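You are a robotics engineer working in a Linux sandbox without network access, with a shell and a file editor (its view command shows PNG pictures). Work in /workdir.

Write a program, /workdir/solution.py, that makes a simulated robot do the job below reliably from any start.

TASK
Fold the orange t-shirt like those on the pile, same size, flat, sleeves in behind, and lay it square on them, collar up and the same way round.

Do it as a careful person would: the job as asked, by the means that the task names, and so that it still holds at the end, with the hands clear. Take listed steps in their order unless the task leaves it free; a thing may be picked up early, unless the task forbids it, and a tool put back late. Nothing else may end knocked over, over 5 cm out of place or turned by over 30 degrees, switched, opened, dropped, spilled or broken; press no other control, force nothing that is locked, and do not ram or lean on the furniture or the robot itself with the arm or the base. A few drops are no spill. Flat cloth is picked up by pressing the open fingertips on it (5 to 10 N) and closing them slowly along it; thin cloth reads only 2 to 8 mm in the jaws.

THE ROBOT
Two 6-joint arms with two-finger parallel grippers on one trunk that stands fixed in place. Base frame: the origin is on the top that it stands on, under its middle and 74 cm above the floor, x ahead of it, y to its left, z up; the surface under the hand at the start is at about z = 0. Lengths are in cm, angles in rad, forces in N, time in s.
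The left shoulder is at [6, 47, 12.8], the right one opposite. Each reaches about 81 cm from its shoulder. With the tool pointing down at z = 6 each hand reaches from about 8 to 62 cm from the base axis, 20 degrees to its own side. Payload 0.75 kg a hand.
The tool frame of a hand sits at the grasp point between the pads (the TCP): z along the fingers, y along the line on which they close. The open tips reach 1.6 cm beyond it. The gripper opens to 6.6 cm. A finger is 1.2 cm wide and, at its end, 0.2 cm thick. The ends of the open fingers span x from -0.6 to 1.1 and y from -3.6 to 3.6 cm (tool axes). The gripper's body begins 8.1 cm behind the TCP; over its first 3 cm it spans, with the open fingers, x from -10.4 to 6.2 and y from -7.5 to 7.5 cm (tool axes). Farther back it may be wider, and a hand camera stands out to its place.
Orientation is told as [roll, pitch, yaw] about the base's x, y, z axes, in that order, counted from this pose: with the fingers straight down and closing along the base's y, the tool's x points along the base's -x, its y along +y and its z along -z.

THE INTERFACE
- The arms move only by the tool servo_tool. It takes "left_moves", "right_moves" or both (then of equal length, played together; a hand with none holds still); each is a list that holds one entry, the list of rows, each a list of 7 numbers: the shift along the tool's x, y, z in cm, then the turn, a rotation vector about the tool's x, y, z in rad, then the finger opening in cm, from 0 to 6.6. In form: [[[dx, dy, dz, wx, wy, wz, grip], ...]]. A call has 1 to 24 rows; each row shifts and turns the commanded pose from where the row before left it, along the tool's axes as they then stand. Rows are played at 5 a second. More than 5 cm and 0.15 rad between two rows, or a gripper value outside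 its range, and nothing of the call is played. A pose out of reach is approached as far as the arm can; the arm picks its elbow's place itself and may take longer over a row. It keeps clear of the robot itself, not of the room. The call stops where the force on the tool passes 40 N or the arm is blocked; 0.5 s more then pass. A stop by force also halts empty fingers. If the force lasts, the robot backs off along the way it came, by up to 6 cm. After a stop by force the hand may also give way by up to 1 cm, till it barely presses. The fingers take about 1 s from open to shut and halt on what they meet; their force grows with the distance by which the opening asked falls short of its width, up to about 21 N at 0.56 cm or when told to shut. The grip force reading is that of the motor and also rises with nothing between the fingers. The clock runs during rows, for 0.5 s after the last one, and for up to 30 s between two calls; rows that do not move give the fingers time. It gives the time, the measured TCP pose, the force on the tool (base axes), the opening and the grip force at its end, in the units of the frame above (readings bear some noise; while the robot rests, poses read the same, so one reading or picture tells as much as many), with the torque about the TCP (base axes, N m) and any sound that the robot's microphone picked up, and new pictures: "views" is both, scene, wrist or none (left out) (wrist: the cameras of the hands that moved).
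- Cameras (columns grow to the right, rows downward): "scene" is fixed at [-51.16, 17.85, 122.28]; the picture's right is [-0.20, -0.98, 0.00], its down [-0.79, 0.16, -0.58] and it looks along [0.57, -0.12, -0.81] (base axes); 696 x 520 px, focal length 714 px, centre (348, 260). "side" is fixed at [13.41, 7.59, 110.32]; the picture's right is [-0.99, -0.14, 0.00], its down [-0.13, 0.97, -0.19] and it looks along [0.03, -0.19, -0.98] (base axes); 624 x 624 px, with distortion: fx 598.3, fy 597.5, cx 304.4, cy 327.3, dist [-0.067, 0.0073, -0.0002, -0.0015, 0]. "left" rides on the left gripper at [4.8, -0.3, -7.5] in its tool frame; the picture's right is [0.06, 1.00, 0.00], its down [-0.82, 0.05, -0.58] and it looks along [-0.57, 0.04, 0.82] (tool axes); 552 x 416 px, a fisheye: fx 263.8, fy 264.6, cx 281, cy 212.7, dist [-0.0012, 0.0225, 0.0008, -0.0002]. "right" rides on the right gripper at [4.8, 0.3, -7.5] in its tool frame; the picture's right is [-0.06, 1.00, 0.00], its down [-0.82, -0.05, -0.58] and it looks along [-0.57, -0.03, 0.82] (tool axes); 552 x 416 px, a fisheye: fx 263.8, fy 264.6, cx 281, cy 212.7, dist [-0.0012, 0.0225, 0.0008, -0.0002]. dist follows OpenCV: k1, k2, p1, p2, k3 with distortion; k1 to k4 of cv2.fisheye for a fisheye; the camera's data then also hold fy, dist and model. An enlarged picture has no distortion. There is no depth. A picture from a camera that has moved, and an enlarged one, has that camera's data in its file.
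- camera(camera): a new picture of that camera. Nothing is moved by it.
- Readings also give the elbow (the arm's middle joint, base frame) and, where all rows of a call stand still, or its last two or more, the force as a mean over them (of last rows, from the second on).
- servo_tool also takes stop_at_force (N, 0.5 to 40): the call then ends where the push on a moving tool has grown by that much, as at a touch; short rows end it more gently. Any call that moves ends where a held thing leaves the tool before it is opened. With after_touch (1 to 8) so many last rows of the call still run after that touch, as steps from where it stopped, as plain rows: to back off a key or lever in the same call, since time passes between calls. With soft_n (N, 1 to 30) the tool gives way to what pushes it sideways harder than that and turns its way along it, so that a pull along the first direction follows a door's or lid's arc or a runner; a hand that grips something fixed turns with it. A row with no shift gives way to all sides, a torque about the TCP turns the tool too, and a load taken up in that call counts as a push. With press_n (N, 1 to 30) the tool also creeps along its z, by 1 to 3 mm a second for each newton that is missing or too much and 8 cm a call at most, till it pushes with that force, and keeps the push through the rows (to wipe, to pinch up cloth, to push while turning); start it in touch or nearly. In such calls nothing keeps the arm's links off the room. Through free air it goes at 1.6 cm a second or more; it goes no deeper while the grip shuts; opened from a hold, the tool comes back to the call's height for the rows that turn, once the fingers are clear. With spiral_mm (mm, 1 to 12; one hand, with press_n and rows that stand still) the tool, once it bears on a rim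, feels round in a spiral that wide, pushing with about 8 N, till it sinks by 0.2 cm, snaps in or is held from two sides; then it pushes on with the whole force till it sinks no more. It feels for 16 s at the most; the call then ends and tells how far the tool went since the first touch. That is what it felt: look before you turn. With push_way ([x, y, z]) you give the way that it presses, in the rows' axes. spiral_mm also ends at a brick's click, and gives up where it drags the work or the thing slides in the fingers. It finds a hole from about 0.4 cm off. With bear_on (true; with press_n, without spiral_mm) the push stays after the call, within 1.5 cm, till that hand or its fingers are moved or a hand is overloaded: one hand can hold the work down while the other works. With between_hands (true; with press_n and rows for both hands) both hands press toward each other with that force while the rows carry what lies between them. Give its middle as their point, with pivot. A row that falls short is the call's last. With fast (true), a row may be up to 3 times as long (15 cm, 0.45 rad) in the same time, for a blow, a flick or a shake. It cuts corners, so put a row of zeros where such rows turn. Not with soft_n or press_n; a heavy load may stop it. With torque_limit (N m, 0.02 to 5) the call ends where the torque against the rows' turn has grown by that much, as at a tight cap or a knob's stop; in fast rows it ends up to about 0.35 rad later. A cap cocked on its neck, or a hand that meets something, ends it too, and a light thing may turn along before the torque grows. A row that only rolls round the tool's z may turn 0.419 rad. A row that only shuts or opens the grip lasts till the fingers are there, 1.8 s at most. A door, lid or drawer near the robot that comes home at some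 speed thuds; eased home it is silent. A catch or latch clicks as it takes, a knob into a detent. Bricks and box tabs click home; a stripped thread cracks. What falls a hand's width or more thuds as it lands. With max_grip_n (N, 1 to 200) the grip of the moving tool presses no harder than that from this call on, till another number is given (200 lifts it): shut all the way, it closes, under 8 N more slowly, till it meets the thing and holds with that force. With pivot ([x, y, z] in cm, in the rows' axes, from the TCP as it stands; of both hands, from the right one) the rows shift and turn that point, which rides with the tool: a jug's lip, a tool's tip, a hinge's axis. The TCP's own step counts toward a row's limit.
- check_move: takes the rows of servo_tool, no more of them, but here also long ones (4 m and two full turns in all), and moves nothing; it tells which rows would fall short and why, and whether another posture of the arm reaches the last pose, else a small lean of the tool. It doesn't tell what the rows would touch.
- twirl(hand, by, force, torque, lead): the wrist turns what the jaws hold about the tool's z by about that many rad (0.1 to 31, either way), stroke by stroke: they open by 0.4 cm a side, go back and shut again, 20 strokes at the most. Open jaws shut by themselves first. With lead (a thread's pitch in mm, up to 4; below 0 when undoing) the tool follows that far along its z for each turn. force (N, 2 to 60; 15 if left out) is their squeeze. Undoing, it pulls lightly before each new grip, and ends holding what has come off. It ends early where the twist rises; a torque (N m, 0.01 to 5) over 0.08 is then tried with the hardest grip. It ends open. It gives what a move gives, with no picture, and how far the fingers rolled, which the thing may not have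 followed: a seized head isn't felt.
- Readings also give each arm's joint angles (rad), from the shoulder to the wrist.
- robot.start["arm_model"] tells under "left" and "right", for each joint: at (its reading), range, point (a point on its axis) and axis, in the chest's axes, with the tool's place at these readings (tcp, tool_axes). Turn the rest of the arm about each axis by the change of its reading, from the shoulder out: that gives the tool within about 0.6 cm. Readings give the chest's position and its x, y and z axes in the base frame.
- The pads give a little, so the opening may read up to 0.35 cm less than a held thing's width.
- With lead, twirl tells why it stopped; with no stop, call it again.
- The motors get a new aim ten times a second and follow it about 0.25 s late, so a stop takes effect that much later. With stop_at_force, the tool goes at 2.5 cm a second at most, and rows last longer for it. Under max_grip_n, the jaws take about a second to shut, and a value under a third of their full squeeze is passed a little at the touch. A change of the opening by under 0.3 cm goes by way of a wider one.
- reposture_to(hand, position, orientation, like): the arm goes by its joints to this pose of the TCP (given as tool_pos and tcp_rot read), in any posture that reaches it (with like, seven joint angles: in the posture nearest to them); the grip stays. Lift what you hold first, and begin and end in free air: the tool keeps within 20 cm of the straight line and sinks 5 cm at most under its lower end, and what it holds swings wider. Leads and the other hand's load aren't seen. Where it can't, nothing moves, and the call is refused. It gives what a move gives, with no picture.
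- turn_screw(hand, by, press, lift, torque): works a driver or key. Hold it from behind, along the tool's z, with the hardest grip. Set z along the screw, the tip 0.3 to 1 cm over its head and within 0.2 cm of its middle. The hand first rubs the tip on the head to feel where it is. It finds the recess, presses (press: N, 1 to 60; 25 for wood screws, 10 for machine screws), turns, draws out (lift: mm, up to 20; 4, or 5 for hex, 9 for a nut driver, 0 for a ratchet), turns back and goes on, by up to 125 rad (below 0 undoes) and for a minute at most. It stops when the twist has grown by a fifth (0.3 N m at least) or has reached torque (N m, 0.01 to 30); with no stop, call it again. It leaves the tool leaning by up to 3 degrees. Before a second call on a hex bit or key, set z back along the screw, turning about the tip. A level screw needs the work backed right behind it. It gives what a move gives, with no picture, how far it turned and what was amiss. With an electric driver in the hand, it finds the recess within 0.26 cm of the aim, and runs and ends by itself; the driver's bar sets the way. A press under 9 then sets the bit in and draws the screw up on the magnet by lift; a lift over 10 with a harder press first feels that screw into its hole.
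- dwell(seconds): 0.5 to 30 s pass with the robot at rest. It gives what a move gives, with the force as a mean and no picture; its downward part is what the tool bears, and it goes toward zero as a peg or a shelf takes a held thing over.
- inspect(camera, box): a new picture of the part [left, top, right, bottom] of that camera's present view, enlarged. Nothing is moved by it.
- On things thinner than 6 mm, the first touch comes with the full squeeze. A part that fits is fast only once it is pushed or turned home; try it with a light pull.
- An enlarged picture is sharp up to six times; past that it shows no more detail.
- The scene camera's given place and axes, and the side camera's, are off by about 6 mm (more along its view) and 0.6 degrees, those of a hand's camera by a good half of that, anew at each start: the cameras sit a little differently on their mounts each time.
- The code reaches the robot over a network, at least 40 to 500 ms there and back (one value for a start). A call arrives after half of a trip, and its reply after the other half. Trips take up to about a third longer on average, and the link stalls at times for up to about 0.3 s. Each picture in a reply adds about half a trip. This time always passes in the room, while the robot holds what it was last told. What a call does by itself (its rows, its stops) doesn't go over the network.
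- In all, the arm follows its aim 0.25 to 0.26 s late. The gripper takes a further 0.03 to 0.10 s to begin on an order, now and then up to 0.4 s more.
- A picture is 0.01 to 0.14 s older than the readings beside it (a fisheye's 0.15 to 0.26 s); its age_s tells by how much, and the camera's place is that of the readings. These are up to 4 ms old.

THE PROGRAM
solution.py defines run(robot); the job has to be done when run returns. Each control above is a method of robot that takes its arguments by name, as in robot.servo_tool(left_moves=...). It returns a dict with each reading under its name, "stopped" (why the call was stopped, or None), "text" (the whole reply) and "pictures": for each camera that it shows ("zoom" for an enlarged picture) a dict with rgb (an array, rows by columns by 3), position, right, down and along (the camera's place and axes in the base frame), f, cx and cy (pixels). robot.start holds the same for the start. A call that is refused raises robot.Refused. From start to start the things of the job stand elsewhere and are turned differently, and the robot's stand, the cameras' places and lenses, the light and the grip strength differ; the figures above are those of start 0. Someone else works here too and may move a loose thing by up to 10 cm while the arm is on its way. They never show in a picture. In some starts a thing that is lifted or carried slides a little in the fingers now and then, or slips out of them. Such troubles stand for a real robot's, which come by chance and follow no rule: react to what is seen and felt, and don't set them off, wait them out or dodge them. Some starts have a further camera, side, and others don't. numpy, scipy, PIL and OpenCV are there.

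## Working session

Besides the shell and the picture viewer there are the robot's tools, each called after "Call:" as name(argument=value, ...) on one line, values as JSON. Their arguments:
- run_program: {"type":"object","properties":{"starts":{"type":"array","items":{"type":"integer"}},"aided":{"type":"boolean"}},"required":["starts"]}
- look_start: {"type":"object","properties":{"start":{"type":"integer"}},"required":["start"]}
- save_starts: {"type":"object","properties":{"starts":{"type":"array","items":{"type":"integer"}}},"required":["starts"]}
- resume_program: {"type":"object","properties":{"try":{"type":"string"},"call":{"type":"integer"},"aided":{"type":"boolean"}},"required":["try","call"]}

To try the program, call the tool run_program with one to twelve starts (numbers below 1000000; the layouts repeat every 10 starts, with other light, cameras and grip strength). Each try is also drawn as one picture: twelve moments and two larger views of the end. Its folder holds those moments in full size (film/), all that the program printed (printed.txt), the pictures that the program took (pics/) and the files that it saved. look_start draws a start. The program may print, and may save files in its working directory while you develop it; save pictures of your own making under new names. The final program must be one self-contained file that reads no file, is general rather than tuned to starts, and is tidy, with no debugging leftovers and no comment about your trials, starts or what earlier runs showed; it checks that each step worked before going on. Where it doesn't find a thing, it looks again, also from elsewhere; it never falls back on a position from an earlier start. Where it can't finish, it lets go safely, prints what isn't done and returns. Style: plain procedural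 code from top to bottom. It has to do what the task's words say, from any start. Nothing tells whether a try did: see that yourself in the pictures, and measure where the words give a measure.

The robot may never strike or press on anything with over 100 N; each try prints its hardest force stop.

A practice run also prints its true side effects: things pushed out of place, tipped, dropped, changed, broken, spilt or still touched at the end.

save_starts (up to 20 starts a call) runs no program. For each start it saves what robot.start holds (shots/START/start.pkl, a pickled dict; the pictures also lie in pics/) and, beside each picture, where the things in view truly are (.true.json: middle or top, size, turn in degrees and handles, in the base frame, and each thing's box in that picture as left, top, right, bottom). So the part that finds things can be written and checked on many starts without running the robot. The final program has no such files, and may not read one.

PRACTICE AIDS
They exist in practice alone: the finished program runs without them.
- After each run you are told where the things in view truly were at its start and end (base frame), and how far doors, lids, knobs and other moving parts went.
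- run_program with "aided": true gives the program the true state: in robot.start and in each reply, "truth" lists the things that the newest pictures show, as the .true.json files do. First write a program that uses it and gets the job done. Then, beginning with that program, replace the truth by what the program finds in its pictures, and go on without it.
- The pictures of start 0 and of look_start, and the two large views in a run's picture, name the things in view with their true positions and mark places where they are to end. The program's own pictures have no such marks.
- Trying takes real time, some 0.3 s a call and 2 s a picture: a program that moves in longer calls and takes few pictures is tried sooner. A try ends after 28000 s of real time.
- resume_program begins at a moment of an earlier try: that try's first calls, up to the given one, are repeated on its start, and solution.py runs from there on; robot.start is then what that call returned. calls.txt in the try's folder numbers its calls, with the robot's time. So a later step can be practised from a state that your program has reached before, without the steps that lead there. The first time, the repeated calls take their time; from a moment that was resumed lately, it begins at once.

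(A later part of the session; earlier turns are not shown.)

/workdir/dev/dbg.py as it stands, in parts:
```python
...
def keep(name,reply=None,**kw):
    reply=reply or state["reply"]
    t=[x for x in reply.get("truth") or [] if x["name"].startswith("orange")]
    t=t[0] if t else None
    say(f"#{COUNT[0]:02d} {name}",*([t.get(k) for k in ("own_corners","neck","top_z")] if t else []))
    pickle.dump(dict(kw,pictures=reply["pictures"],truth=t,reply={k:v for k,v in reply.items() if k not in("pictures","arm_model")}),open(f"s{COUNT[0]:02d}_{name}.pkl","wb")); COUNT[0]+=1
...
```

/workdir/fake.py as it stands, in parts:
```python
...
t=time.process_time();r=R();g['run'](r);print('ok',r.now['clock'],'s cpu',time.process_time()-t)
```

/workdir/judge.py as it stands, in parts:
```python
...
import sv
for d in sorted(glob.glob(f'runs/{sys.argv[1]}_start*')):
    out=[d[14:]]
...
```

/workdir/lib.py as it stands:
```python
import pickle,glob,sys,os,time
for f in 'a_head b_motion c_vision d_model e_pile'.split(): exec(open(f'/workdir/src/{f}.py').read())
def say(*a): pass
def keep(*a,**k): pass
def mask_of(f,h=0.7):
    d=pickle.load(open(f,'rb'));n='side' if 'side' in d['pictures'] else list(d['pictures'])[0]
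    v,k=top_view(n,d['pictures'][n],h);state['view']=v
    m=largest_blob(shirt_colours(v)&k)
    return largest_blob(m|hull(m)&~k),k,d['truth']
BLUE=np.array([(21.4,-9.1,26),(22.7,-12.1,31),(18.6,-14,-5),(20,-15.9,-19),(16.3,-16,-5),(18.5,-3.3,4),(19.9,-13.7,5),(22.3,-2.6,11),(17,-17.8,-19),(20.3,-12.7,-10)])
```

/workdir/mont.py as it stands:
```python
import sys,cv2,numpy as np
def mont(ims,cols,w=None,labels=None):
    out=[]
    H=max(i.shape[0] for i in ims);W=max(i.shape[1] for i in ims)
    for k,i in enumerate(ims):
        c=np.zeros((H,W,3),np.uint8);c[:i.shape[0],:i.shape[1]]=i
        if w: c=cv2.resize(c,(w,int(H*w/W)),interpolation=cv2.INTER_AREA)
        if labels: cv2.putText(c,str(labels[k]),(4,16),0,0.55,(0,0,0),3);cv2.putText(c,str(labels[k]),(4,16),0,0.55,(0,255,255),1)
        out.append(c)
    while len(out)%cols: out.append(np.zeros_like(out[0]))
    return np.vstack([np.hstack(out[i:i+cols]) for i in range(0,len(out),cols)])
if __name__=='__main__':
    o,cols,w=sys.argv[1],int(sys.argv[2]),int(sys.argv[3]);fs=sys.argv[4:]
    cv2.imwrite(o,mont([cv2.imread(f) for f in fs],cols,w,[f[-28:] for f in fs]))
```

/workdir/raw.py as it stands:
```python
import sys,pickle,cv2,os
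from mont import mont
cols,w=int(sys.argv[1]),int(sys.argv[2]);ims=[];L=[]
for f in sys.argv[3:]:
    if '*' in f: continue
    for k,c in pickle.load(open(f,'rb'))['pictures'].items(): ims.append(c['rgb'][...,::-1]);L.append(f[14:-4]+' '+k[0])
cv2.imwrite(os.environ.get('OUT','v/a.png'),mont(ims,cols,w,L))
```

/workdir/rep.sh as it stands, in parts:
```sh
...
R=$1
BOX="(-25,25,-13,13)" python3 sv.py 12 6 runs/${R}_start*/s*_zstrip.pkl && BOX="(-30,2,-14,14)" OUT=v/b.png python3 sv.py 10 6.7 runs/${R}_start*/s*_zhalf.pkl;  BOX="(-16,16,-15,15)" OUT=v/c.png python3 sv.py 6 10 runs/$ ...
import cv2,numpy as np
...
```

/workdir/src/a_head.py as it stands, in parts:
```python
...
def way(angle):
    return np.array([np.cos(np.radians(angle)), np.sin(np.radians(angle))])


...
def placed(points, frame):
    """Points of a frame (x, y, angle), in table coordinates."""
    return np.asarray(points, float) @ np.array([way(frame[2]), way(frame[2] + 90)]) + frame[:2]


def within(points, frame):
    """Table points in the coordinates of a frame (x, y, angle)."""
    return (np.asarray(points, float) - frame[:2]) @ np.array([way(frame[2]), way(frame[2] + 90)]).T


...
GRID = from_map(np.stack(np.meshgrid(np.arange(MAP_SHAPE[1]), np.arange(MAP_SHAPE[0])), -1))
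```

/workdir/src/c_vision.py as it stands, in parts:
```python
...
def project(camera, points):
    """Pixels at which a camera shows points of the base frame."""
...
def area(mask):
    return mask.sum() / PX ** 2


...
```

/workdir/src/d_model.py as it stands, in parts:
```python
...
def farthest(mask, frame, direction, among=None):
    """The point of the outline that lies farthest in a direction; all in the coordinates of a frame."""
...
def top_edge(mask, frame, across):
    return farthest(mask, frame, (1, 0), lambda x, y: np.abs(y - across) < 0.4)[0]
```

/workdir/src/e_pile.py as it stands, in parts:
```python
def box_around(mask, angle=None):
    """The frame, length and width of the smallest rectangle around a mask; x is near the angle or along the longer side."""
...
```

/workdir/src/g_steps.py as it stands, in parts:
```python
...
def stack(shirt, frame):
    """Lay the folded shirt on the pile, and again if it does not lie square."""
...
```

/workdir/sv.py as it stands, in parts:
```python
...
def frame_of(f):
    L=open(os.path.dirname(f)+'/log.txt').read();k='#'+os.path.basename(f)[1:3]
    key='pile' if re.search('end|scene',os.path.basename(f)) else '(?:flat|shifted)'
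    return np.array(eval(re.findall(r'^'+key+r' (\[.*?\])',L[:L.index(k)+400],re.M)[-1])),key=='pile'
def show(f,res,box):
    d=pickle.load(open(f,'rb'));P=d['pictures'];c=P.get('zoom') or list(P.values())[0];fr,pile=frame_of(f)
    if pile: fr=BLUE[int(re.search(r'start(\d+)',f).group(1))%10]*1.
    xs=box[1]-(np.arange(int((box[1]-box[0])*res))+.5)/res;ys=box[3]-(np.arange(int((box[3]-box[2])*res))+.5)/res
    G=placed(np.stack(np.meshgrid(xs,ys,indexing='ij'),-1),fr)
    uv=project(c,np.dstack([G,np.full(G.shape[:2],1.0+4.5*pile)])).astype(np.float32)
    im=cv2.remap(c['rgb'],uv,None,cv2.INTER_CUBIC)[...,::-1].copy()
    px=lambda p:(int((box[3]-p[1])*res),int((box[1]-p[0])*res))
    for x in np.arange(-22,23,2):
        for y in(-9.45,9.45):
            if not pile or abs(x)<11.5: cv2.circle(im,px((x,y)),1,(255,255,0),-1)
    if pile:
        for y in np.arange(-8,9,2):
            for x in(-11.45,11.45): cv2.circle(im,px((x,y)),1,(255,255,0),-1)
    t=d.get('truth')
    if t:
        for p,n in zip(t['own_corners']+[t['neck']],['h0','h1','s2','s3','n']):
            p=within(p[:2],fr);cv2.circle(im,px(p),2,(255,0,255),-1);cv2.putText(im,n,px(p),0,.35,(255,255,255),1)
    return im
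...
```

```bash
cd /workdir && for s in 0 5 23 1 3 4 6 22; do echo "== $s"; awk '/zstrip/{f=1} f{print} / over /{if(f)exit}' runs/015_start$s/log.txt | grep -v "^strip\|hover\|zstrip" | tail -n +3 | cut -c1-190; done
```

```text
== 0
shift left [0.8, 0.8] mismatch 1.0 of 114.3
shift right [1.6, -1.0] mismatch 3.0 of 117.5
  [1229s 143.3] l [16.5, 33.2, 0.4, 78.6, 0.0, 0.0, 4.0] err [0.6, -0.3, -0.0] F [-1.7, 2.1, 16.5] gap 3.9
  [1229s 143.3] r [13.3, 18.3, -0.4, 85.1, 2.6, 29.9, 4.0] err [0.1, 0.5, 0.5] F [-1.5, 3.6, 11.1] gap 3.9
  [1283s 149.7] l [16.5, 33.2, 0.0, 78.6, 0.0, 0.0, 0.0] err [1.2, -0.8, 0.3] F [1.1, 1.4, 20.7] gap 0.5
  [1283s 149.7] r [13.3, 18.3, -0.8, 85.1, 2.6, 29.9, 0.0] err [1.4, 0.4, 0.8] F [2.0, 0.3, 10.9] gap 0.2
pinched at [18.9, -7.2] [18.3, 5.3] crease -2.3
  TEXT ['stopped in row 4 (left hand): the held thing left the tool; the commanded pose is now the measured one']
  [1298s 151.0] l [24.3, 30.3, 5.8, 78.6, 0.0, 0.0, 0.0] err [-5.4, 2.2, -3.5] F [3.5, -3.1, -1.2] gap 0.0
  [1298s 151.0] r [20.8, 15.7, 5.6, 85.1, 3.2, 30.8, 0.0] err [-5.3, 1.4, -4.9] F [-2.3, -13.1, 0.8] gap 0.2
  [1334s 154.8] l [57.9, 17.6, 2.2, 78.6, 0.0, 0.0, 0.0] err [-0.8, 0.0, -1.6] F [9.1, -6.9, 0.4] gap 0.0
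  [1334s 154.8] r [52.9, 4.6, 2.2, 85.1, 6.1, 34.5, 0.0] err [-0.9, 0.6, -0.5] F [-9.0, -6.5, 2.4] gap 0.2
#21 over [[56.1, 19.5, 0.7], [52.6, 3.2, 1.4], [43.1, 8.4, 3.1], [38.7, 17.2, 3.4]] [47.6, 14.0, 1.2] 7.1
== 5
shift left [0.6, 0.4] mismatch 1.1 of 114.2
shift right [0.4, -0.2] mismatch 1.7 of 111.2
  [1465s 162.1] l [18.5, 33.1, 0.4, 84.7, 0.0, 0.0, 4.0] err [0.7, -0.4, 0.0] F [-3.5, 2.2, 20.8] gap 3.9
  [1465s 162.1] r [14.3, 18.7, -0.4, 83.2, 3.6, 29.8, 4.0] err [0.1, 0.5, 1.2] F [-0.7, 4.6, 13.9] gap 4.0
  [1534s 168.6] l [18.5, 33.1, 0.1, 84.7, 0.0, 0.0, 0.0] err [1.5, -0.7, 0.3] F [2.6, 2.8, 22.0] gap 0.5
  [1534s 168.6] r [14.3, 18.7, -0.1, 83.2, 3.6, 29.8, 0.0] err [1.4, 0.3, 0.9] F [2.5, 2.0, 11.8] gap 0.4
pinched at [17.7, -7.3] [16.9, 6.1] crease -3.3
  TEXT ['stopped in row 4 (left hand): the held thing left the tool; the commanded pose is now the measured one']
  [1548s 169.9] l [26.2, 30.0, 9.4, 84.7, 0.0, 0.0, 0.0] err [-5.2, 2.2, -5.1] F [4.5, -3.3, -0.4] gap 0.0
  [1548s 169.9] r [21.6, 16.0, 8.9, 83.2, 4.0, 30.7, 0.0] err [-5.2, 1.3, -6.7] F [-1.5, -2.3, 2.1] gap 0.4
  [1590s 173.6] l [59.5, 16.8, 2.2, 84.7, 0.0, 0.0, 0.0] err [-0.4, -0.2, 0.2] F [1.5, -0.6, 2.8] gap 0.0
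  [1590s 173.6] r [52.7, 4.4, 2.2, 83.2, 6.1, 34.5, 0.0] err [-0.9, 0.6, -0.3] F [-11.9, -9.8, 2.7] gap 0.4
#20 over [[55.8, 18.6, 1.9], [53.1, 5.4, 0.1], [45.1, 13.2, 0.7], [44.1, 17.4, 2.5]] [44.9, 5.5, 3.7] 7.7
== 23
shift left [0.0, 0.8] mismatch 0.9 of 115.2
shift right [-0.6, 2.0] mismatch 0.7 of 116.8
  [1842s 189.9] l [19.1, 28.3, 0.3, 58.7, 0.0, 0.0, 4.0] err [0.7, -0.3, 0.0] F [-3.2, 2.0, 17.5] gap 4.0
  [1842s 189.9] r [10.5, 18.5, -0.4, 85.4, 2.4, 29.9, 4.0] err [1.1, 0.5, 1.6] F [1.0, 2.2, 17.2] gap 4.0
  [1853s 191.4] r [9.4, 18.3, -0.4, 85.4, 2.4, 29.9, 4.0] err [1.7, 0.5, 1.6] F [1.2, 0.6, 15.7] gap 4.0
  TEXT ['stopped in row 2 (left hand): the held thing left the tool; the commanded pose is now the measured one']
  [1865s 193.3] l [19.1, 28.3, -0.1, 58.7, 0.0, 0.0, 2.0] err [1.2, -0.7, 0.4] F [-1.2, 0.2, 3.5] gap 2.2
  [1865s 193.3] r [9.4, 18.3, 0.4, 85.4, 2.4, 29.9, 2.0] err [2.2, 0.5, 0.9] F [-0.5, -1.9, 2.7] gap 1.8
  [1907s 199.4] l [19.1, 28.3, -0.1, 58.7, 0.0, 0.0, 0.0] err [0.6, -0.6, 0.5] F [4.7, -1.3, 9.4] gap 0.6
  [1907s 199.4] r [9.4, 18.3, 0.4, 85.4, 2.4, 29.9, 0.0] err [1.2, 0.3, 0.9] F [2.2, -1.7, 3.2] gap 0.3
pinched at [18.1, -6.7] [20.0, 6.5] crease -2.8
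  TEXT ['stopped in row 4 (left hand): the held thing left the tool; the commanded pose is now the measured one']
  [1919s 201.1] l [26.0, 24.0, 5.7, 58.7, 0.0, 0.0, 0.0] err [-4.7, 2.7, -2.6] F [3.1, -3.3, -1.3] gap 0.0
  [1919s 201.1] r [16.9, 13.9, 6.0, 85.4, 3.1, 30.8, 0.0] err [-5.0, 2.8, -2.6] F [-2.4, -12.1, -0.7] gap 0.3
  [1941s 204.8] l [55.8, 5.7, 2.2, 58.7, 0.0, 0.0, 0.0] err [-0.6, -0.2, -0.3] F [4.3, -4.4, 1.0] gap 0.0
  [1941s 204.8] r [49.1, -4.8, 2.2, 85.4, 6.1, 34.5, 0.0] err [-1.1, 0.8, -0.3] F [-8.2, -5.5, 1.3] gap 0.3
#22 over [[54.6, 9.8, 1.8], [55.1, -1.9, 1.5], [37.4, -3.3, 1.8], [38.3, 4.1, 0.5]] [46.2, -2.5, 4.2] 8.0
== 1
shift left [-0.4, 1.2] mismatch 1.1 of 114.2
shift right [0.0, -0.4] mismatch 1.3 of 117.8
  [1469s 159.9] l [15.2, 31.0, 0.4, 74.0, 0.0, 0.0, 4.0] err [0.3, -0.5, -0.0] F [-2.5, 2.1, 15.4] gap 4.0
  [1469s 159.9] r [11.3, 16.8, -0.3, 85.3, 2.5, 29.9, 4.0] err [0.3, 0.4, 0.7] F [-0.4, -0.6, 13.0] gap 4.0
  [1544s 166.7] l [15.2, 31.0, -0.0, 74.0, 0.0, 0.0, 0.0] err [1.0, -1.0, 0.3] F [0.5, 1.2, 16.8] gap 0.2
  [1544s 166.7] r [11.3, 16.8, -0.5, 85.3, 2.5, 29.9, 0.0] err [1.5, 0.4, 0.9] F [0.5, -4.0, 11.8] gap 0.4
pinched at [18.8, -6.4] [18.5, 5.4] crease -2.5
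  [1595s 171.0] l [56.7, 14.9, 2.2, 74.0, 0.0, 0.0, 0.0] err [-0.0, -0.2, -1.3] F [9.7, -6.2, 0.5] gap 0.2
  [1595s 171.0] r [51.7, 2.7, 2.2, 85.3, 6.1, 34.5, 0.0] err [-0.4, 0.0, -0.7] F [-12.1, -9.4, 1.7] gap 0.4
#18 over [[55.0, 14.3, 0.1], [47.4, 2.4, 0.3], [44.5, 11.8, 0.5], [48.9, 17.3, 1.4]] [55.1, 9.7, 2.9] 4.7
== 3
shift left [-0.2, 0.0] mismatch 1.7 of 115.9
shift right [-0.4, 1.2] mismatch 2.0 of 118.3
  [1349s 142.7] l [19.6, 29.6, 0.3, 55.1, 0.0, 0.0, 4.0] err [0.7, -0.3, 0.0] F [-1.3, 2.1, 15.4] gap 3.9
  [1349s 142.7] r [10.6, 19.9, -0.4, 85.6, 2.3, 29.9, 4.0] err [0.9, 0.6, 1.6] F [1.1, 2.2, 17.4] gap 4.0
  [1408s 149.3] l [19.6, 29.6, -0.0, 55.1, 0.0, 0.0, 0.0] err [1.2, -0.7, 0.4] F [1.6, -0.4, 23.6] gap 0.4
  [1408s 149.3] r [10.6, 19.9, 0.3, 85.6, 2.3, 29.9, 0.0] err [1.9, 0.4, 0.9] F [4.3, 3.1, 13.6] gap 0.3
pinched at [17.6, -7.3] [18.6, 5.3] crease -2.4
  [1447s 153.1] l [54.0, 5.8, 2.2, 55.1, 0.0, 0.0, 0.0] err [-0.0, -0.1, -0.7] F [-4.8, 3.5, 2.8] gap 0.4
  [1447s 153.1] r [46.7, -3.4, 2.2, 85.6, 6.1, 34.5, 0.0] err [-0.0, -0.1, -0.3] F [-0.8, 0.1, 3.1] gap 0.2
#19 over [[52.2, 4.7, 0.3], [45.6, -3.4, 0.9], [39.1, 1.4, 2.1], [45.0, 5.2, 0.6]] [48.6, 0.1, 3.8] 4.9
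== 4
shift left [-0.4, 0.4] mismatch 0.7 of 114.6
shift right [-1.4, 0.2] mismatch 3.2 of 118.0
  [1399s 166.1] l [17.8, 23.8, 0.3, 61.4, 0.0, 0.0, 4.0] err [0.8, -0.1, -0.0] F [1.0, 0.9, 10.3] gap 4.0
  [1399s 166.1] r [9.8, 12.4, -0.3, 85.0, 2.6, 29.9, 4.0] err [1.0, 0.5, 0.8] F [0.3, -8.5, 13.9] gap 4.0
  [1411s 167.3] r [8.8, 12.3, -0.3, 85.0, 2.6, 29.9, 4.0] err [1.2, 0.5, 0.9] F [2.4, 0.2, 13.3] gap 4.0
  [1491s 173.7] l [17.8, 23.8, -0.2, 61.4, 0.0, 0.0, 0.0] err [1.1, -0.6, 0.4] F [1.6, 2.7, 17.3] gap 0.8
  [1491s 173.7] r [8.8, 12.3, -0.2, 85.0, 2.6, 29.9, 0.0] err [1.3, 0.6, 0.7] F [2.7, 2.0, 12.5] gap 0.4
pinched at [17.1, -6.8] [19.2, 5.8] crease -3.4
  [1539s 177.7] l [55.3, 3.3, 2.2, 61.4, 0.0, 0.0, 0.0] err [-0.2, 0.0, -0.6] F [-6.8, 4.8, 1.4] gap 0.5
  [1539s 177.7] r [49.3, -8.5, 2.2, 85.0, 6.1, 34.5, 0.0] err [-0.7, -0.0, -0.6] F [-7.6, -4.0, 2.0] gap 0.3
#23 over [[52.2, 2.8, 0.7], [43.7, -8.5, 0.9], [43.1, 0.0, 0.5], [44.4, 4.0, 0.5]] [50.8, -4.3, 3.3] 4.1
== 6
shift left [-0.6, -0.2] mismatch 2.0 of 113.7
shift right [0.4, -1.0] mismatch 1.2 of 113.6
  [1329s 162.3] l [16.8, 31.0, 0.4, 80.9, 0.0, 0.0, 4.0] err [0.5, -0.3, 0.0] F [-1.7, 3.5, 15.0] gap 3.9
  [1329s 162.3] r [11.3, 17.6, -0.3, 85.7, 2.2, 29.9, 4.0] err [0.9, 0.6, 0.8] F [0.2, 1.5, 12.5] gap 4.0
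  [1349s 164.4] l [16.8, 31.0, 0.0, 80.9, 0.0, 0.0, 0.0] err [1.0, -0.7, 0.3] F [0.9, 4.3, 22.4] gap 0.0
  [1349s 164.4] r [11.3, 17.6, -0.5, 85.7, 2.2, 29.9, 0.0] err [1.9, 0.7, 0.9] F [1.2, -0.1, 12.9] gap 0.4
  [1369s 167.0] l [16.8, 31.0, 12.0, 80.9, 0.0, 0.0, 3.5] err [-0.1, 0.1, -1.1] F [-1.3, -0.7, -3.6] gap 3.5
  [1369s 167.0] r [11.1, 14.8, 12.0, 85.7, 2.2, 29.9, 3.5] err [0.3, -0.5, -3.3] F [0.4, -0.1, -3.8] gap 3.5
  [1376s 170.3] l [27.0, 54.0, 26.0, 18.4, 0.0, 0.0, 3.5] err [-0.1, -0.2, -1.0] F [-2.5, -1.9, -3.9] gap 3.5
  [1376s 170.3] r [30.0, -38.0, 26.0, 20.6, 0.0, 0.0, 3.5] err [-0.2, 0.1, -1.1] F [-2.8, -0.3, -4.8] gap 3.5
#20 more [[50.3, 12.0, 3.3], [46.9, 2.7, 1.4], [18.2, 14.3, 1.9], [22.5, 22.8, 2.4]] [11.7, 23.7, 0.2] 4.1
  [1383s 175.1] l [16.1, 30.2, 4.9, 77.8, 0.0, 0.0, 6.6] err [0.3, -0.3, -0.2] F [0.5, 0.4, 3.1] gap 6.6
  [1383s 175.1] r [10.9, 15.8, 4.9, 85.9, 2.1, 29.9, 6.6] err [0.6, -0.1, -1.2] F [0.6, 2.6, 3.1] gap 6.6
shift left [-0.6, -0.4] mismatch 1.9 of 113.5
shift right [0.4, -1.0] mismatch 2.1 of 116.9
  [1389s 177.2] l [15.9, 30.3, 0.4, 77.8, 0.0, 0.0, 4.7] err [0.4, -0.5, 0.0] F [-0.7, 2.3, 13.3] gap 4.6
  [1389s 177.2] r [10.9, 15.4, -0.3, 85.9, 2.1, 29.9, 4.7] err [0.5, 0.5, 0.8] F [-0.8, 1.3, 11.6] gap 4.7
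  [1454s 184.2] l [15.9, 30.3, -0.0, 77.8, 0.0, 0.0, 0.0] err [0.9, -1.0, 0.3] F [1.6, 1.5, 15.5] gap 0.9
  [1454s 184.2] r [10.9, 15.4, -0.6, 85.9, 2.1, 29.9, 0.0] err [1.7, 0.6, 1.0] F [1.9, -3.7, 11.7] gap 0.7
pinched at [19.2, -5.6] [17.2, 8.0] crease -2.4
  [1502s 188.4] l [54.4, 7.2, 2.2, 77.8, 0.0, 0.0, 0.0] err [-0.2, -0.3, -0.6] F [-11.3, 7.5, 1.9] gap 0.3
  [1502s 188.4] r [45.9, -3.5, 2.2, 85.9, 6.1, 34.5, 0.0] err [-0.2, -0.1, -0.6] F [-6.2, -4.6, 3.3] gap 0.4
#22 over [[50.9, 9.4, 0.5], [49.4, 2.8, 0.7], [41.2, 1.7, 1.5], [45.9, 6.8, 0.6]] [49.0, 2.8, 3.1] 4.5
== 22
shift left [0.2, 1.0] mismatch 1.3 of 116.9
shift right [-1.2, 0.8] mismatch 1.8 of 117.6
  [1456s 155.3] l [17.7, 26.4, 0.3, 63.0, 0.0, 0.0, 4.0] err [0.5, -0.2, 0.1] F [0.1, 1.2, 8.0] gap 4.0
  [1456s 155.3] r [11.4, 14.1, -0.3, 83.8, 3.3, 29.8, 4.0] err [1.2, 0.6, 0.9] F [1.2, -1.2, 14.9] gap 4.0
  [1469s 156.5] r [10.2, 13.8, -0.3, 83.8, 3.3, 29.8, 4.0] err [1.6, 0.5, 0.8] F [1.4, 1.0, 14.4] gap 4.0
  [1529s 163.1] l [17.7, 26.4, -0.0, 63.0, 0.0, 0.0, 0.0] err [0.9, -0.6, 0.4] F [1.2, 2.0, 16.7] gap 0.0
  [1529s 163.1] r [10.2, 13.8, -0.3, 83.8, 3.3, 29.8, 0.0] err [2.0, 0.5, 0.8] F [2.2, -1.2, 13.2] gap 0.5
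  [1548s 165.2] l [17.7, 26.4, 12.0, 63.0, 0.0, 0.0, 3.5] err [0.0, 0.5, -1.1] F [0.0, 1.2, -3.8] gap 3.5
  [1548s 165.2] r [9.9, 11.1, 12.0, 83.8, 3.3, 29.8, 3.5] err [0.5, -0.4, -3.1] F [0.2, 0.9, -3.4] gap 3.5
  [1554s 168.2] l [27.0, 54.0, 26.0, 18.4, 0.0, 0.0, 3.5] err [-0.2, -0.1, -0.8] F [-3.4, -2.1, -5.1] gap 3.5
  [1554s 168.2] r [30.0, -38.0, 26.0, 20.6, 0.0, 0.0, 3.5] err [-0.5, 0.5, -1.0] F [-1.3, 0.1, -4.1] gap 3.5
#19 more [[51.5, 7.8, 2.9], [43.4, -1.9, 1.2], [18.5, 10.7, 2.0], [23.9, 19.1, 2.3]] [12.8, 19.8, 0.2] 4.5
  [1561s 172.0] l [16.9, 25.6, 4.9, 63.0, 0.0, 0.0, 6.6] err [0.3, -0.0, -0.0] F [1.3, -0.7, 3.0] gap 6.3
  [1561s 172.0] r [10.3, 12.9, 4.9, 84.7, 2.8, 29.9, 6.6] err [0.7, -0.1, -1.4] F [0.4, 1.1, 2.6] gap 6.4
shift left [0.2, 1.0] mismatch 0.8 of 114.7
shift right [-1.2, 0.8] mismatch 1.9 of 114.6
  [1567s 173.4] l [16.7, 26.0, 0.3, 63.0, 0.0, 0.0, 4.7] err [0.4, -0.3, 0.1] F [-0.6, 0.8, 7.7] gap 4.7
  [1567s 173.4] r [10.2, 12.5, -0.3, 84.7, 2.8, 29.9, 4.7] err [0.8, 0.6, 0.8] F [-0.5, -5.6, 14.6] gap 4.7
  [1595s 176.0] l [16.7, 26.0, -0.1, 63.0, 0.0, 0.0, 0.0] err [0.8, -0.6, 0.4] F [1.7, 0.0, 15.1] gap 0.3
  [1595s 176.0] r [10.2, 12.5, -0.5, 84.7, 2.8, 29.9, 0.0] err [1.9, 0.8, 1.0] F [1.9, -2.4, 13.8] gap 0.4
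pinched at [19.4, -5.8] [17.6, 6.4] crease -3.2
  [1649s 180.2] l [58.2, 4.6, 2.2, 63.0, 0.0, 0.0, 0.0] err [-0.2, -0.1, -1.5] F [8.4, -7.9, -1.0] gap 0.3
  [1649s 180.2] r [48.7, -5.3, 2.2, 84.7, 6.1, 34.5, 0.0] err [-0.2, 0.1, -0.5] F [-6.4, -3.9, 3.2] gap 0.4
#21 over [[54.5, 5.8, 0.9], [45.0, -2.5, 0.5], [41.8, 0.5, 0.9], [48.8, 8.0, 1.1]] [52.9, 0.2, 3.3] 5.0
```

```bash
cd /workdir && python3 raw.py 4 390 runs/015_start{1,3,4}/s*_{held_end,zscene,wrist,patend}.pkl; grep -h -A12 "truly\|at its end" runs/015_start1/*.txt | head -30; ls runs/015_start1 | head -50
```

```text
calls.txt
film
film.png
log.txt
pics
printed.txt
s00_pile.pkl
s01_start.pkl
s02_hover.pkl
s03_dragged.pkl
s04_hover.pkl
s05_diag.pkl
s06_hover.pkl
s07_rect.pkl
s08_more.pkl
s09_follow.pkl
s10_hover.pkl
s11_flat.pkl
s12_hover.pkl
s13_side.pkl
s14_hover.pkl
s15_side.pkl
s16_zstrip.pkl
s17_hover.pkl
s18_over.pkl
s19_half.pkl
s20_zhalf.pkl
s21_hover.pkl
s22_hang.pkl
s23_follow.pkl
s24_held_end.pkl
s25_follow.pkl
s26_end.pkl
s27_more.pkl
s28_zend.pkl
s29_zscene.pkl
s30_wrist.pkl
s31_end.pkl
s32_more.pkl
s33_patend.pkl
solution.py
```

View /workdir/v/a.png

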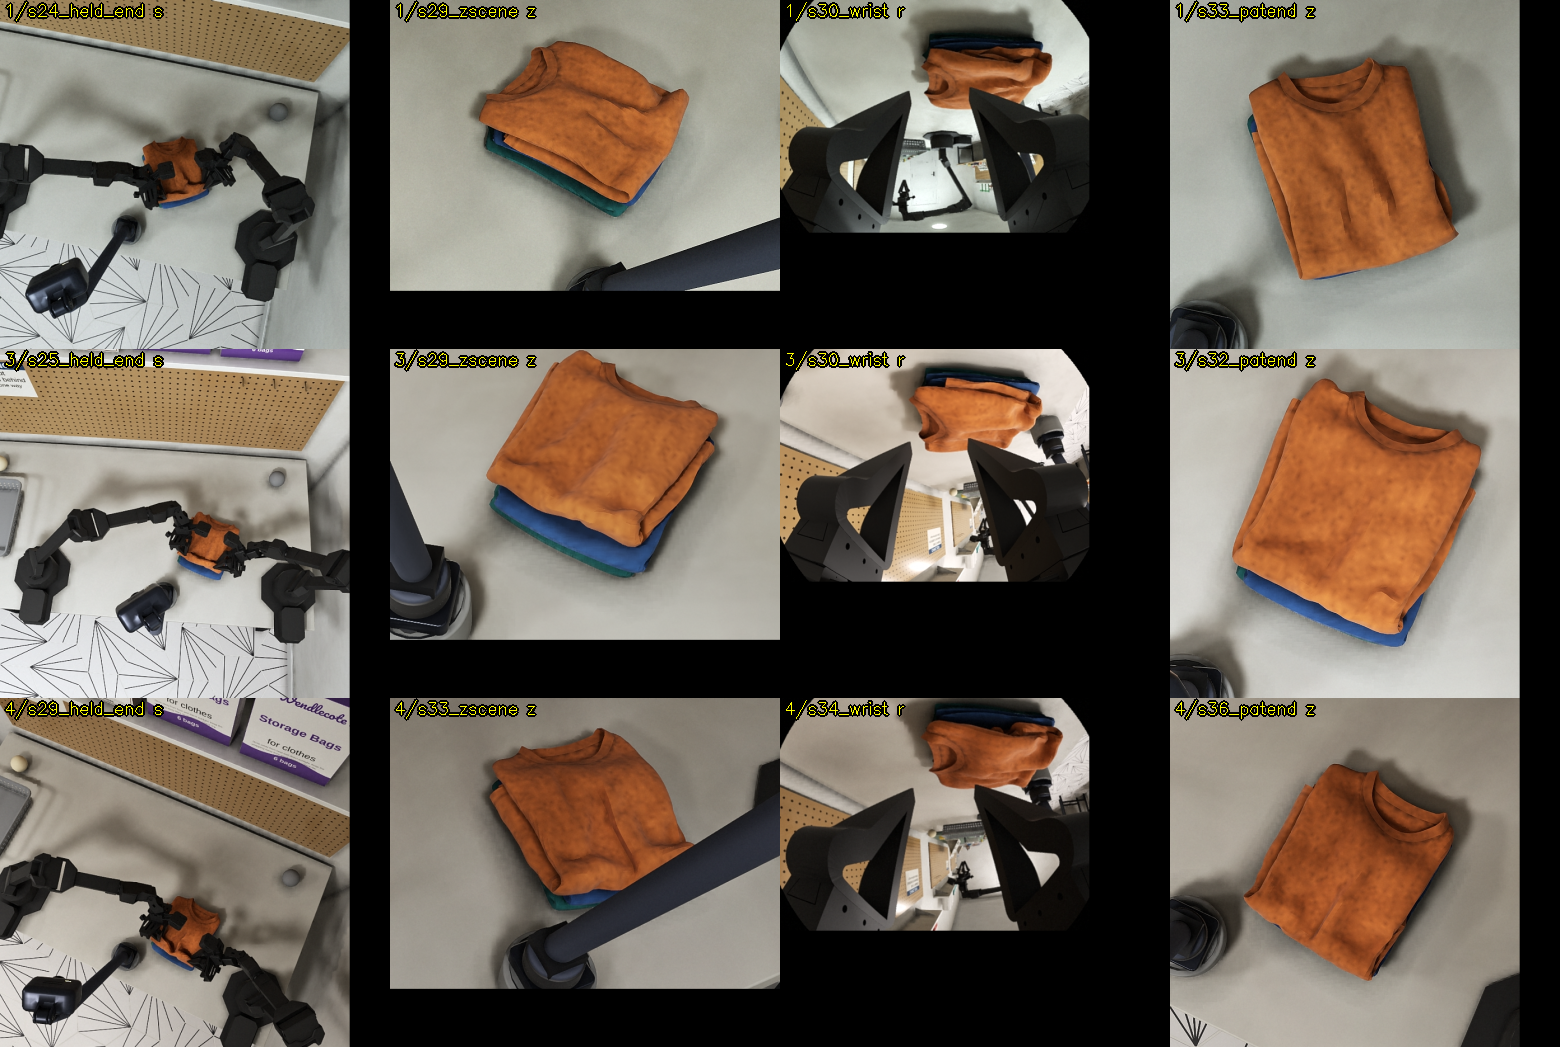

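```bash
cd /workdir && cat > sh1.py <<'E'
from lib import *
import sv
from mont import mont
ims=[];L=[]
for d in sorted(glob.glob('runs/015_start*')):
    f=sorted(glob.glob(d+'/s*_zstrip.pkl'))[-1]; n=int(f.split('/')[-1][1:3])
    g=f'{d}/s{n+1:02d}_hover.pkl'; D=pickle.load(open(g,'rb')); fr,_=sv.frame_of(f)
    log=open(d+'/log.txt').read(); log=log[log.index(f'#{n+1:02d} hover'):]
    for h in ('left',):
        sh=np.array(eval(re.search(f'shift {h} (\\[.*?\\])',log).group(1)))
        p=D['spots'][h][0]+sh; c=D['pictures'][h]; res=16
        xs=7-(np.arange(14*res)+.5)/res
        F=np.array([*p,fr[2]]);G=placed(np.stack(np.meshgrid(xs,xs,indexing='ij'),-1),F)
        im=cv2.remap(c['rgb'],project(c,np.dstack([G,np.full(G.shape[:2],.4)])).astype(np.float32),None,cv2.INTER_CUBIC)[...,::-1].copy()
        m=re.findall(r'\] '+h[0]+r' (\[.*?\]) err (\[.*?\]) F (\[.*?\]) gap (.*)',log)
        a,e=np.array(eval(m[0][0])),np.array(eval(m[0][1]));q=a[:2]+e[:2]
        for s in(1,-1):
            pts=[within(q+2*s*way(a[3]+90)+t*way(a[3]),F) for t in(-.6,.6)]
            cv2.line(im,*[(int((7-u[1])*res),int((7-u[0])*res)) for u in pts],(0,0,0),2)
        ims.append(im);L.append(d[14:]+' '+' '.join(x[3] for x in m[1:4]))
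cv2.imwrite('v/a.png',mont(ims,6,None,L))
E
python3 sh1.py
```

```text
(no output)
```

View /workdir/v/a.png

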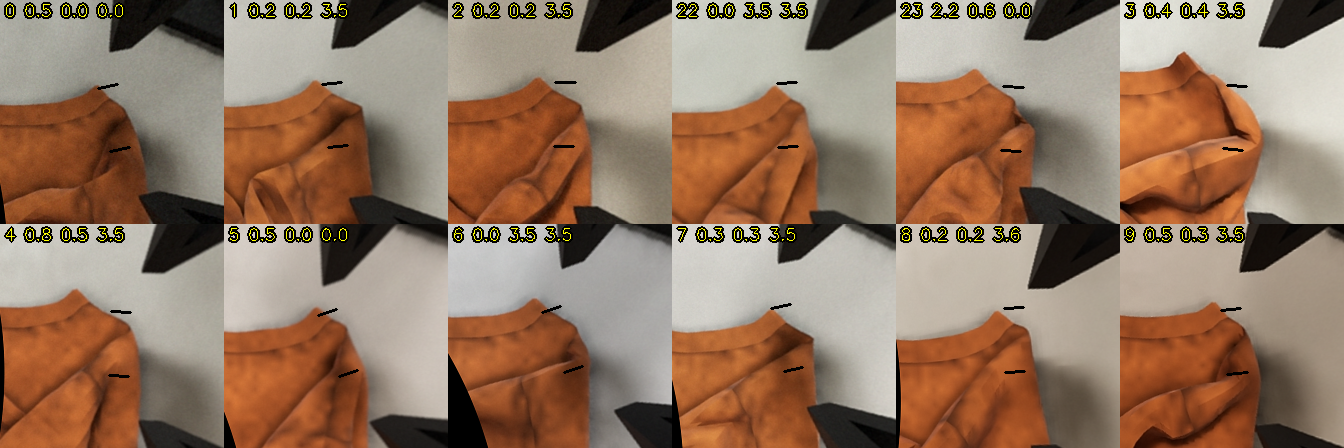

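```bash
cd /workdir && cat > hf.py <<'E'
"""half-fold numbers"""
from lib import *
for d in sorted(glob.glob(f'runs/{sys.argv[1]}_start*')):
    log=open(d+'/log.txt').read()
    for f in sorted(glob.glob(d+'/s*_half.pkl')):
        k='#'+f.split('/')[-1][1:3];m=re.search(r'^half (\[.*?\]) (\S+) (\S+) fill (\S+)',log[log.index(k):],re.M)
        if not m: continue
        fr=np.array(eval(m.group(1)));t=pickle.load(open(f,'rb'))['truth']
        if not t: print(d[14:],m.group(0));continue
        g=[x for x in sorted(glob.glob(d+'/s*_zstrip.pkl')) if x<f][-1];t0=pickle.load(open(g,'rb'))['truth']
        P=lambda t:within(np.array(t['own_corners']+[t['neck']])[:,:2],fr)
        print(d[14:],re.search('variant (.*)',log).group(1),'L,W,fill',m.group(2),m.group(3),m.group(4),'hem',np.round(P(t)[:2,0],1),'hem moved',np.round((P(t)-P(t0))[:2].mean(0),1),'neck',np.round(P(t)[4],1),'top',t['top_z'])
E
python3 hf.py 014; python3 hf.py 015; cat lib.py | head -30; cat fake.py
```

```text
0 1 11 36 L,W,fill 22.5 20.8 88.2 hem [7.9 7.8] hem moved [-0.3  0.2] neck [10.6  0.4] top 3.9
1 -1 11 36 L,W,fill 22.6 19.7 90.7 hem [-9.9 -8.7] hem moved [-37.8  -0.6] neck [-10.7   0.2] top 4.5
2 1 11 36 L,W,fill 20.2 22.5 80.5 hem [0.1 3.3] hem moved [ 0.8 -0.5] neck [9.8 3. ] top 5.5
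22 -1 13 30 L,W,fill 22.5 20.5 85.8 hem [-5.4 -8.2] hem moved [-35.2   3.8] neck [-10.3  -0.7] top 5.3
23 1 13 30 L,W,fill 23.4 20.5 87.7 hem [6.3 3.9] hem moved [-1.8  0.2] neck [10.2  0.4] top 4.0
3 -1 11 36 L,W,fill 24.0 19.9 85.8 hem [-6.  -3.9] hem moved [-34.  -1.] neck [-9.8 -2.9] top 4.6
5 -1 11 36 L,W,fill 23.6 22.0 84.0 hem [-6.8 -3.9] hem moved [-34.7   3.3] neck [-10.1  -1.1] top 5.4
6 -1 13 30 L,W,fill 22.4 20.0 86.1 hem [-8.3 -5.7] hem moved [-35.1  -0.3] neck [-10.7  -1. ] top 5.5
8 1 13 30 L,W,fill 21.8 19.9 89.2 hem [10.5  5. ] hem moved [-1.   0.4] neck [9.  0.7] top 4.7
9 1 13 30 L,W,fill 22.1 21.0 83.9 hem [7.3 4.5] hem moved [-1.5 -0.4] neck [ 9.4 -1.8] top 3.8
1 0.2 L,W,fill 22.2 19.2 89.3 hem [6.3 4.2] hem moved [ 0.2 -0.2] neck [9.9 2.1] top 5.1
2 0.1 L,W,fill 20.6 19.7 93.4 hem [ 9.4 10.5] hem moved [ 5.7 -1.3] neck [9.5 0.3] top 4.9
22 0.2 L,W,fill 23.9 19.8 81.2 hem [4.2 0.1] hem moved [ 1.5 -1.1] neck [ 9.  -1.4] top 4.9
3 0.2 L,W,fill 22.2 20.5 87.8 hem [6.9 6.1] hem moved [-0.9 -0.7] neck [10.4 -1. ] top 4.1
4 0.2 L,W,fill 23.0 21.0 85.3 hem [4.3 0.9] hem moved [ 0.3 -0.3] neck [ 9.4 -1.1] top 4.0
6 0.2 L,W,fill 21.5 21.7 84.9 hem [4.3 5.8] hem moved [ 1.7 -0.7] neck [ 9.3 -1. ] top 4.8
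7 0.1 L,W,fill 20.8 19.6 90.7 hem [13.3 12.8] hem moved [11.7 -0.3] neck [ 5.8 -3.7] top 5.2
8 0.1 L,W,fill 22.0 20.6 84.2 hem [10.5  7.3] hem moved [4.8 3.1] neck [ 5.8 -2.4] top 5.3
9 0.1 L,W,fill 21.9 21.1 88.2 hem [10.   8.9] hem moved [ 5.5 -0.4] neck [ 6.6 -1.8] top 4.7
import pickle,glob,sys,os,time
for f in 'a_head b_motion c_vision d_model e_pile'.split(): exec(open(f'/workdir/src/{f}.py').read())
def say(*a): pass
def keep(*a,**k): pass
def mask_of(f,h=0.7):
    d=pickle.load(open(f,'rb'));n='side' if 'side' in d['pictures'] else list(d['pictures'])[0]
    v,k=top_view(n,d['pictures'][n],h);state['view']=v
    m=largest_blob(shirt_colours(v)&k)
    return largest_blob(m|hull(m)&~k),k,d['truth']
BLUE=np.array([(21.4,-9.1,26),(22.7,-12.1,31),(18.6,-14,-5),(20,-15.9,-19),(16.3,-16,-5),(18.5,-3.3,4),(19.9,-13.7,5),(22.3,-2.6,11),(17,-17.8,-19),(20.3,-12.7,-10)])
"""dry run: kinematic robot, synthetic masks"""
import pickle,os,sys,time,numpy as np,cv2
from scipy.spatial.transform import Rotation as Rot
src=open('/workdir/solution.py').read()
n=sys.argv[1] if len(sys.argv)>1 else '2'
os.makedirs('/tmp/f/x_start'+n,exist_ok=True);os.chdir('/tmp/f/x_start'+n);os.system('rm -f *')
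st=pickle.load(open(f'/workdir/shots/{n}/start.pkl','rb'))
D=np.diag([-1.,1,-1]);g={}
class R:
    start=st; Refused=ValueError; rows=0; calls=0
    P={h:[np.array(st[h+'_tool_pos'])+[0,0,.5],Rot.from_euler('xyz',st[h+'_tcp_rot']).as_matrix()@D] for h in('left','right')};now=dict(st)
    def servo_tool(s,**k):
        hs=[h for h in('left','right') if h+'_moves' in k];close=99;low=99;post=99
        for i in range(len(k[hs[0]+'_moves'][0])):
            for h in hs:
                a=np.array(k[h+'_moves'][0]);r=a[i]
                assert 1<=len(a)<=24 and np.linalg.norm(r[:3])<=5 and np.linalg.norm(r[3:6])<=.15
                p,A=s.P[h];s.P[h]=[p+A@r[:3],A@Rot.from_rotvec(r[3:6]).as_matrix()]
                s.now.update({h+'_tool_pos':s.P[h][0].tolist(),h+'_tcp_rot':Rot.from_matrix(s.P[h][1]@D).as_euler('xyz').tolist(),h+'_finger_gap':max(.3,r[6])})
                w=np.linalg.norm(s.P[h][0]-20*s.P[h][1][:,2]-g['SHOULDER'][h])
                if w>58.5: g['say']('FAR',h,w,s.P[h][0])
            H=[p+(g['HAND_HULL']+[0,0,1.6])@A.T for p,A in s.P.values()]
            u=np.random.RandomState(0).randn(600,3);u/=np.linalg.norm(u,axis=1)[:,None]
            H=[np.vstack([x,x-5*A[:,2]]) for x,(p,A) in zip(H,s.P.values())]
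            M=g['MAST'][10:70:4];post=min(post,*[((x@u.T).min(0)-M@u.T).max(1).min()-2.5 for x in H])
            close=min(close,((H[0]@u.T).min(0)-(H[1]@u.T).max(0)).max());low=min(low,min(x[:,2].min() for x in H))
        if close<1.5 or low<1.5 or post<3: g['say']('CLOSE',close,'LOW',low,'POST',post,s.now['clock'],*[s.P[h][0] for h in hs])
        s.rows+=len(a);s.calls+=1;s.now['clock']=round(s.rows*.2+s.calls*.8,1)
        return dict(s.now)
    def camera(s,camera): return dict(s.now,pictures={camera:st['pictures'][camera]})
    def inspect(s,camera,box): return dict(s.now,pictures={'zoom':st['pictures'][camera]})
exec(src,g)
def poly(ps,frame):
    m=np.zeros(g['MAP_SHAPE'],np.uint8)
    for p in ps: cv2.fillPoly(m,[np.round(g['to_map'](g['placed'](p,np.array(frame,float)))).astype(np.int32)],1)
    return m>0
def rect(a,b,w,v=None): v=v or w;return np.array([[a,w],[b,w],[b,-v],[a,-v]])
real=g['find_shirt'];flats=[]
def look(*a,**k):
    name=g['state'].get('label')
    if name=='start': return real()
    g['say']('look',name);g['state'].pop('label',None)
    if name=='dragged': return poly([rect(0,38,4)],(46,-2,90))
    flat=[g['BODY'],g['SLEEVE'],g['SLEEVE']*g['MIRROR']]
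    if name=='diag': return poly(flat,(30,11,41))&(g['GRID'][...,0]>30)
    if name=='rect': return poly([rect(27,49,14.5)],(0,6,0))
    P=g['state']['second' if flats else 'place'];flats.append(1)
    if name=='side': name=['hem1','sleeve-1','hem-1'][min(len(flats)-2,2)]
    if name=='sleeve1': return poly([rect(-21,-5,15.6),rect(-5,21,9,19.5)],P)
    if name=='hem1': return poly(flat,P)&poly([rect(-30,30,8.8,40)],P)
    if name=='sleeve-1': return poly([rect(-21,-5,9,15.6),rect(-5,21,9)],P)
    if name in('hem-1','fix'): return poly([rect(-21,21,8.8)],P)
    if name=='half': return poly([rect(-26,-2.5,9.0)],P)
    if name=='end': return poly([rect(-11,11,9.3)],g['state']['pile']['frame']+[0,0,0])
    return poly(flat,P)
g['find_shirt']=look;g['offset0']=g['offset'];g['offset']=lambda *a:(g['offset0'](*a)[0]*0,0)
t=time.process_time();r=R();g['run'](r);print('ok',r.now['clock'],'s cpu',time.process_time()-t)
```

```bash
cd /workdir && cat > ends.py <<'E'
from lib import *
import sv
for f in sorted(glob.glob(f'runs/{sys.argv[1]}_start*/s*_end.pkl')):
    m,k,t=mask_of(f,5.7);L=open(os.path.dirname(f)+'/log.txt').read();kk='#'+os.path.basename(f)[1:3]
    goal=np.array(eval(re.findall(r'^pile (\[.*?\])',L[:L.index(kk)],re.M)[-1]))
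    fr,l,w=box_around(m,goal[2]);P=within(GRID[m],fr);lo,hi=np.quantile(P,[.1,.9],axis=0)
    out=np.r_[P.max(0)-hi-(hi-lo)/8,lo-(hi-lo)/8-P.min(0)]
    tips=np.array([farthest(m,fr,(1,.1*s),lambda x,y:s*y>1.5) for s in(1,-1)]);notch=tips[:,0].mean()-top_edge(m,fr,tips[:,1].mean())
    print(f[5:8],f[14:-8],np.round([l,w,100*area(m)/l/w],1),'ang',round(fr[2]-goal[2]),'out',np.round(out,1),'tips',np.round(tips[:,1],1),'notch',round(notch,1),'neck',np.round(within(t['neck'][:2],fr),1) if t else None)
E
python3 ends.py '01[345]'; BOX="(-16,16,-15,15)" python3 sv.py 7 7.5 runs/01[345]_start*/s*_zend.pkl
```

```text
013 8/s23_entry [19.7 19.2 79. ] ang -14 out [1.6 1.5 1.3 0.1] tips [ 6.2 -3.7] notch 1.6 neck [9.9 0.2]
013 8/s24 [19.5 18.7 87.7] ang -5 out [1.2 0.6 0.4 0.7] tips [ 5.4 -4.7] notch 1.2 neck [ 9.5 -0.7]
014 0/s29 [21.6 19.3 91.3] ang -1 out [1.1 0.4 0.3 0.4] tips [ 4.4 -5.7] notch 0.7 neck [10.3 -0.6]
014 2/s35 [20.9 22.9 80.2] ang 12 out [1.5 0.5 0.9 2.3] tips [ 5.9 -3.1] notch 1.7 neck [9.2 2.2]
014 22/s29 [23.2 22.6 81.6] ang -11 out [1.  2.8 0.8 0.6] tips [ 3.3 -6.7] notch 1.0 neck [10.4 -0.9]
014 23/s26 [22.6 19.9 88.3] ang 1 out [0.8 0.6 0.6 0.9] tips [ 4.9 -5.6] notch 1.0 neck [9.9 0.5]
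014 3/s26 [23.7 24.8 77.7] ang -12 out [1.4 2.5 0.5 2.2] tips [ 5.3 -5. ] notch 1.0 neck [11.8 -0.5]
014 5/s29 [23.5 23.9 81.5] ang -2 out [1.1 2.4 0.3 1.4] tips [ 3.8 -5.9] notch 0.7 neck [11.1 -1.1]
014 6/s27 [23.6 22.3 85.4] ang 0 out [1.  1.3 0.6 1.4] tips [ 4.6 -5.8] notch 0.9 neck [11.6  0.2]
014 8/s26 [20.2 20.8 91.4] ang -7 out [1.  0.6 0.3 0.5] tips [ 4.4 -3.3] notch 0.9 neck [8.9 0.9]
014 9/s26 [20.1 19.8 90.6] ang -2 out [0.8 0.7 0.3 0.3] tips [ 3.  -6.6] notch 0.9 neck [ 8.8 -1.8]
015 1/s24_held [21.2 18.4 88.2] ang -10 out [0.8 1.1 0.6 0.2] tips [ 4.9 -4.8] notch 1.1 neck [9.7 0.8]
015 1/s26 [23.4 18.6 89.6] ang -2 out [1.4 0.4 0.6 0.3] tips [ 4.2 -5.5] notch 0.9 neck [10.4  0. ]
015 1/s31 [23.8 18.7 90.1] ang -2 out [1.5 0.4 0.5 0.3] tips [ 3.9 -5.4] notch 1.1 neck [10.5  0. ]
015 2/s25_held [19.4 20.8 80.8] ang 0 out [0.9 1.4 0.7 1.4] tips [ 7.7 -6.4] notch 2.0 neck [ 7.7 -0.5]
015 2/s27 [21.4 20.4 89.4] ang 0 out [0.8 0.6 0.6 0.7] tips [ 8.2 -6.4] notch 1.7 neck [ 8.8 -0.5]
015 2/s33 [21.4 20.6 89.3] ang 0 out [0.9 0.6 0.5 0.7] tips [ 8.3 -5.3] notch 1.8 neck [ 9.  -0.7]
015 22/s27_held [21.8 20.9 81. ] ang -20 out [1.3 2.7 0.7 0.3] tips [ 5.6 -5.2] notch 1.0 neck [9.3 0.4]
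015 22/s29 [23.5 21.9 82.3] ang -13 out [1.5 2.3 0.7 0.5] tips [ 4.9 -6.7] notch 1.0 neck [10.3 -0.6]
015 22/s33 [23.6 22.  83.8] ang -14 out [1.3 2.2 0.6 0.5] tips [ 4.9 -6.4] notch 0.8 neck [10.7 -0.7]
015 3/s25_held [20.1 19.1 91.5] ang 0 out [0.6 0.4 0.4 0.5] tips [ 7.  -6.6] notch 0.9 neck [10.  -2.1]
015 3/s27 [21.6 20.  89.7] ang -1 out [0.7 0.5 0.5 0.8] tips [ 7.7 -6.1] notch 0.9 neck [10.7 -1.6]
015 3/s31 [21.9 20.  90.5] ang -1 out [0.7 0.5 0.5 0.7] tips [ 7.5 -6.3] notch 1.0 neck [10.9 -1.8]
015 4/s29_held [21.3 18.7 91.1] ang -2 out [0.9 0.4 0.4 0.4] tips [ 3.7 -6.8] notch 1.1 neck [ 8.9 -1.3]
015 4/s31 [23.1 19.7 89.4] ang -1 out [1.  0.8 0.6 0.3] tips [ 3.1 -7.4] notch 1.1 neck [ 9.8 -1.9]
015 4/s35 [23.3 19.7 91.3] ang -1 out [1.  0.7 0.3 0.2] tips [ 3.  -7.1] notch 1.2 neck [ 9.8 -1.9]
015 6/s28_held [21.6 19.8 87.7] ang -10 out [1.2 0.2 0.7 1. ] tips [ 1.7 -6.7] notch 0.1 neck [10.1 -3.2]
015 6/s30 [22.6 22.4 85.4] ang -8 out [1.2 1.6 0.6 0.7] tips [ 5.9 -3. ] notch -0.2 neck [10.9 -4. ]
015 6/s34 [23.  22.5 85.7] ang -7 out [1.2 1.7 0.5 0.7] tips [ 5.6 -3.6] notch -0.2 neck [11.1 -4.5]
015 7/s25_held [20.7 20.6 85.8] ang -4 out [0.4 1.1 1.2 0.7] tips [ 4.7 -9. ] notch 0.6 neck [ 5.2 -3.7]
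015 7/s27 [21.5 21.8 86.1] ang -4 out [0.5 1.2 0.8 1. ] tips [ 5.1 -8.6] notch 0.6 neck [ 5.9 -3.1]
015 7/s31 [21.8 22.3 85.6] ang -4 out [0.4 1.2 0.9 1.2] tips [ 5.7 -8.4] notch 0.4 neck [ 6.2 -3.4]
015 8/s25_held [20.5 19.9 87.4] ang 5 out [0.9 0.5 0.6 0.8] tips [ 6.6 -4.9] notch 1.5 neck [ 5.9 -2.1]
015 8/s27 [21.9 19.8 89.6] ang 7 out [0.9 0.4 0.5 0.8] tips [ 6.2 -5.1] notch 1.5 neck [ 6.6 -2.3]
015 8/s31 [22.1 20.1 89.2] ang 5 out [1.  0.4 0.5 0.8] tips [ 6.6 -5.2] notch 1.4 neck [ 6.8 -2.3]
015 9/s25_held [19.3 20.9 86.3] ang -5 out [0.2 1.3 0.7 1. ] tips [ 9.3 -8.4] notch -0.1 neck [ 7.3 -1.3]
015 9/s27 [20.9 21.1 92.4] ang -4 out [0.3 0.5 0.5 0.6] tips [ 9.  -7.8] notch -0.1 neck [ 8.2 -1.2]
015 9/s32 [21.  21.4 91.6] ang -4 out [0.3 0.6 0.5 0.7] tips [ 9.3 -7.3] notch -0.1 neck [ 8.3 -1.3]
```

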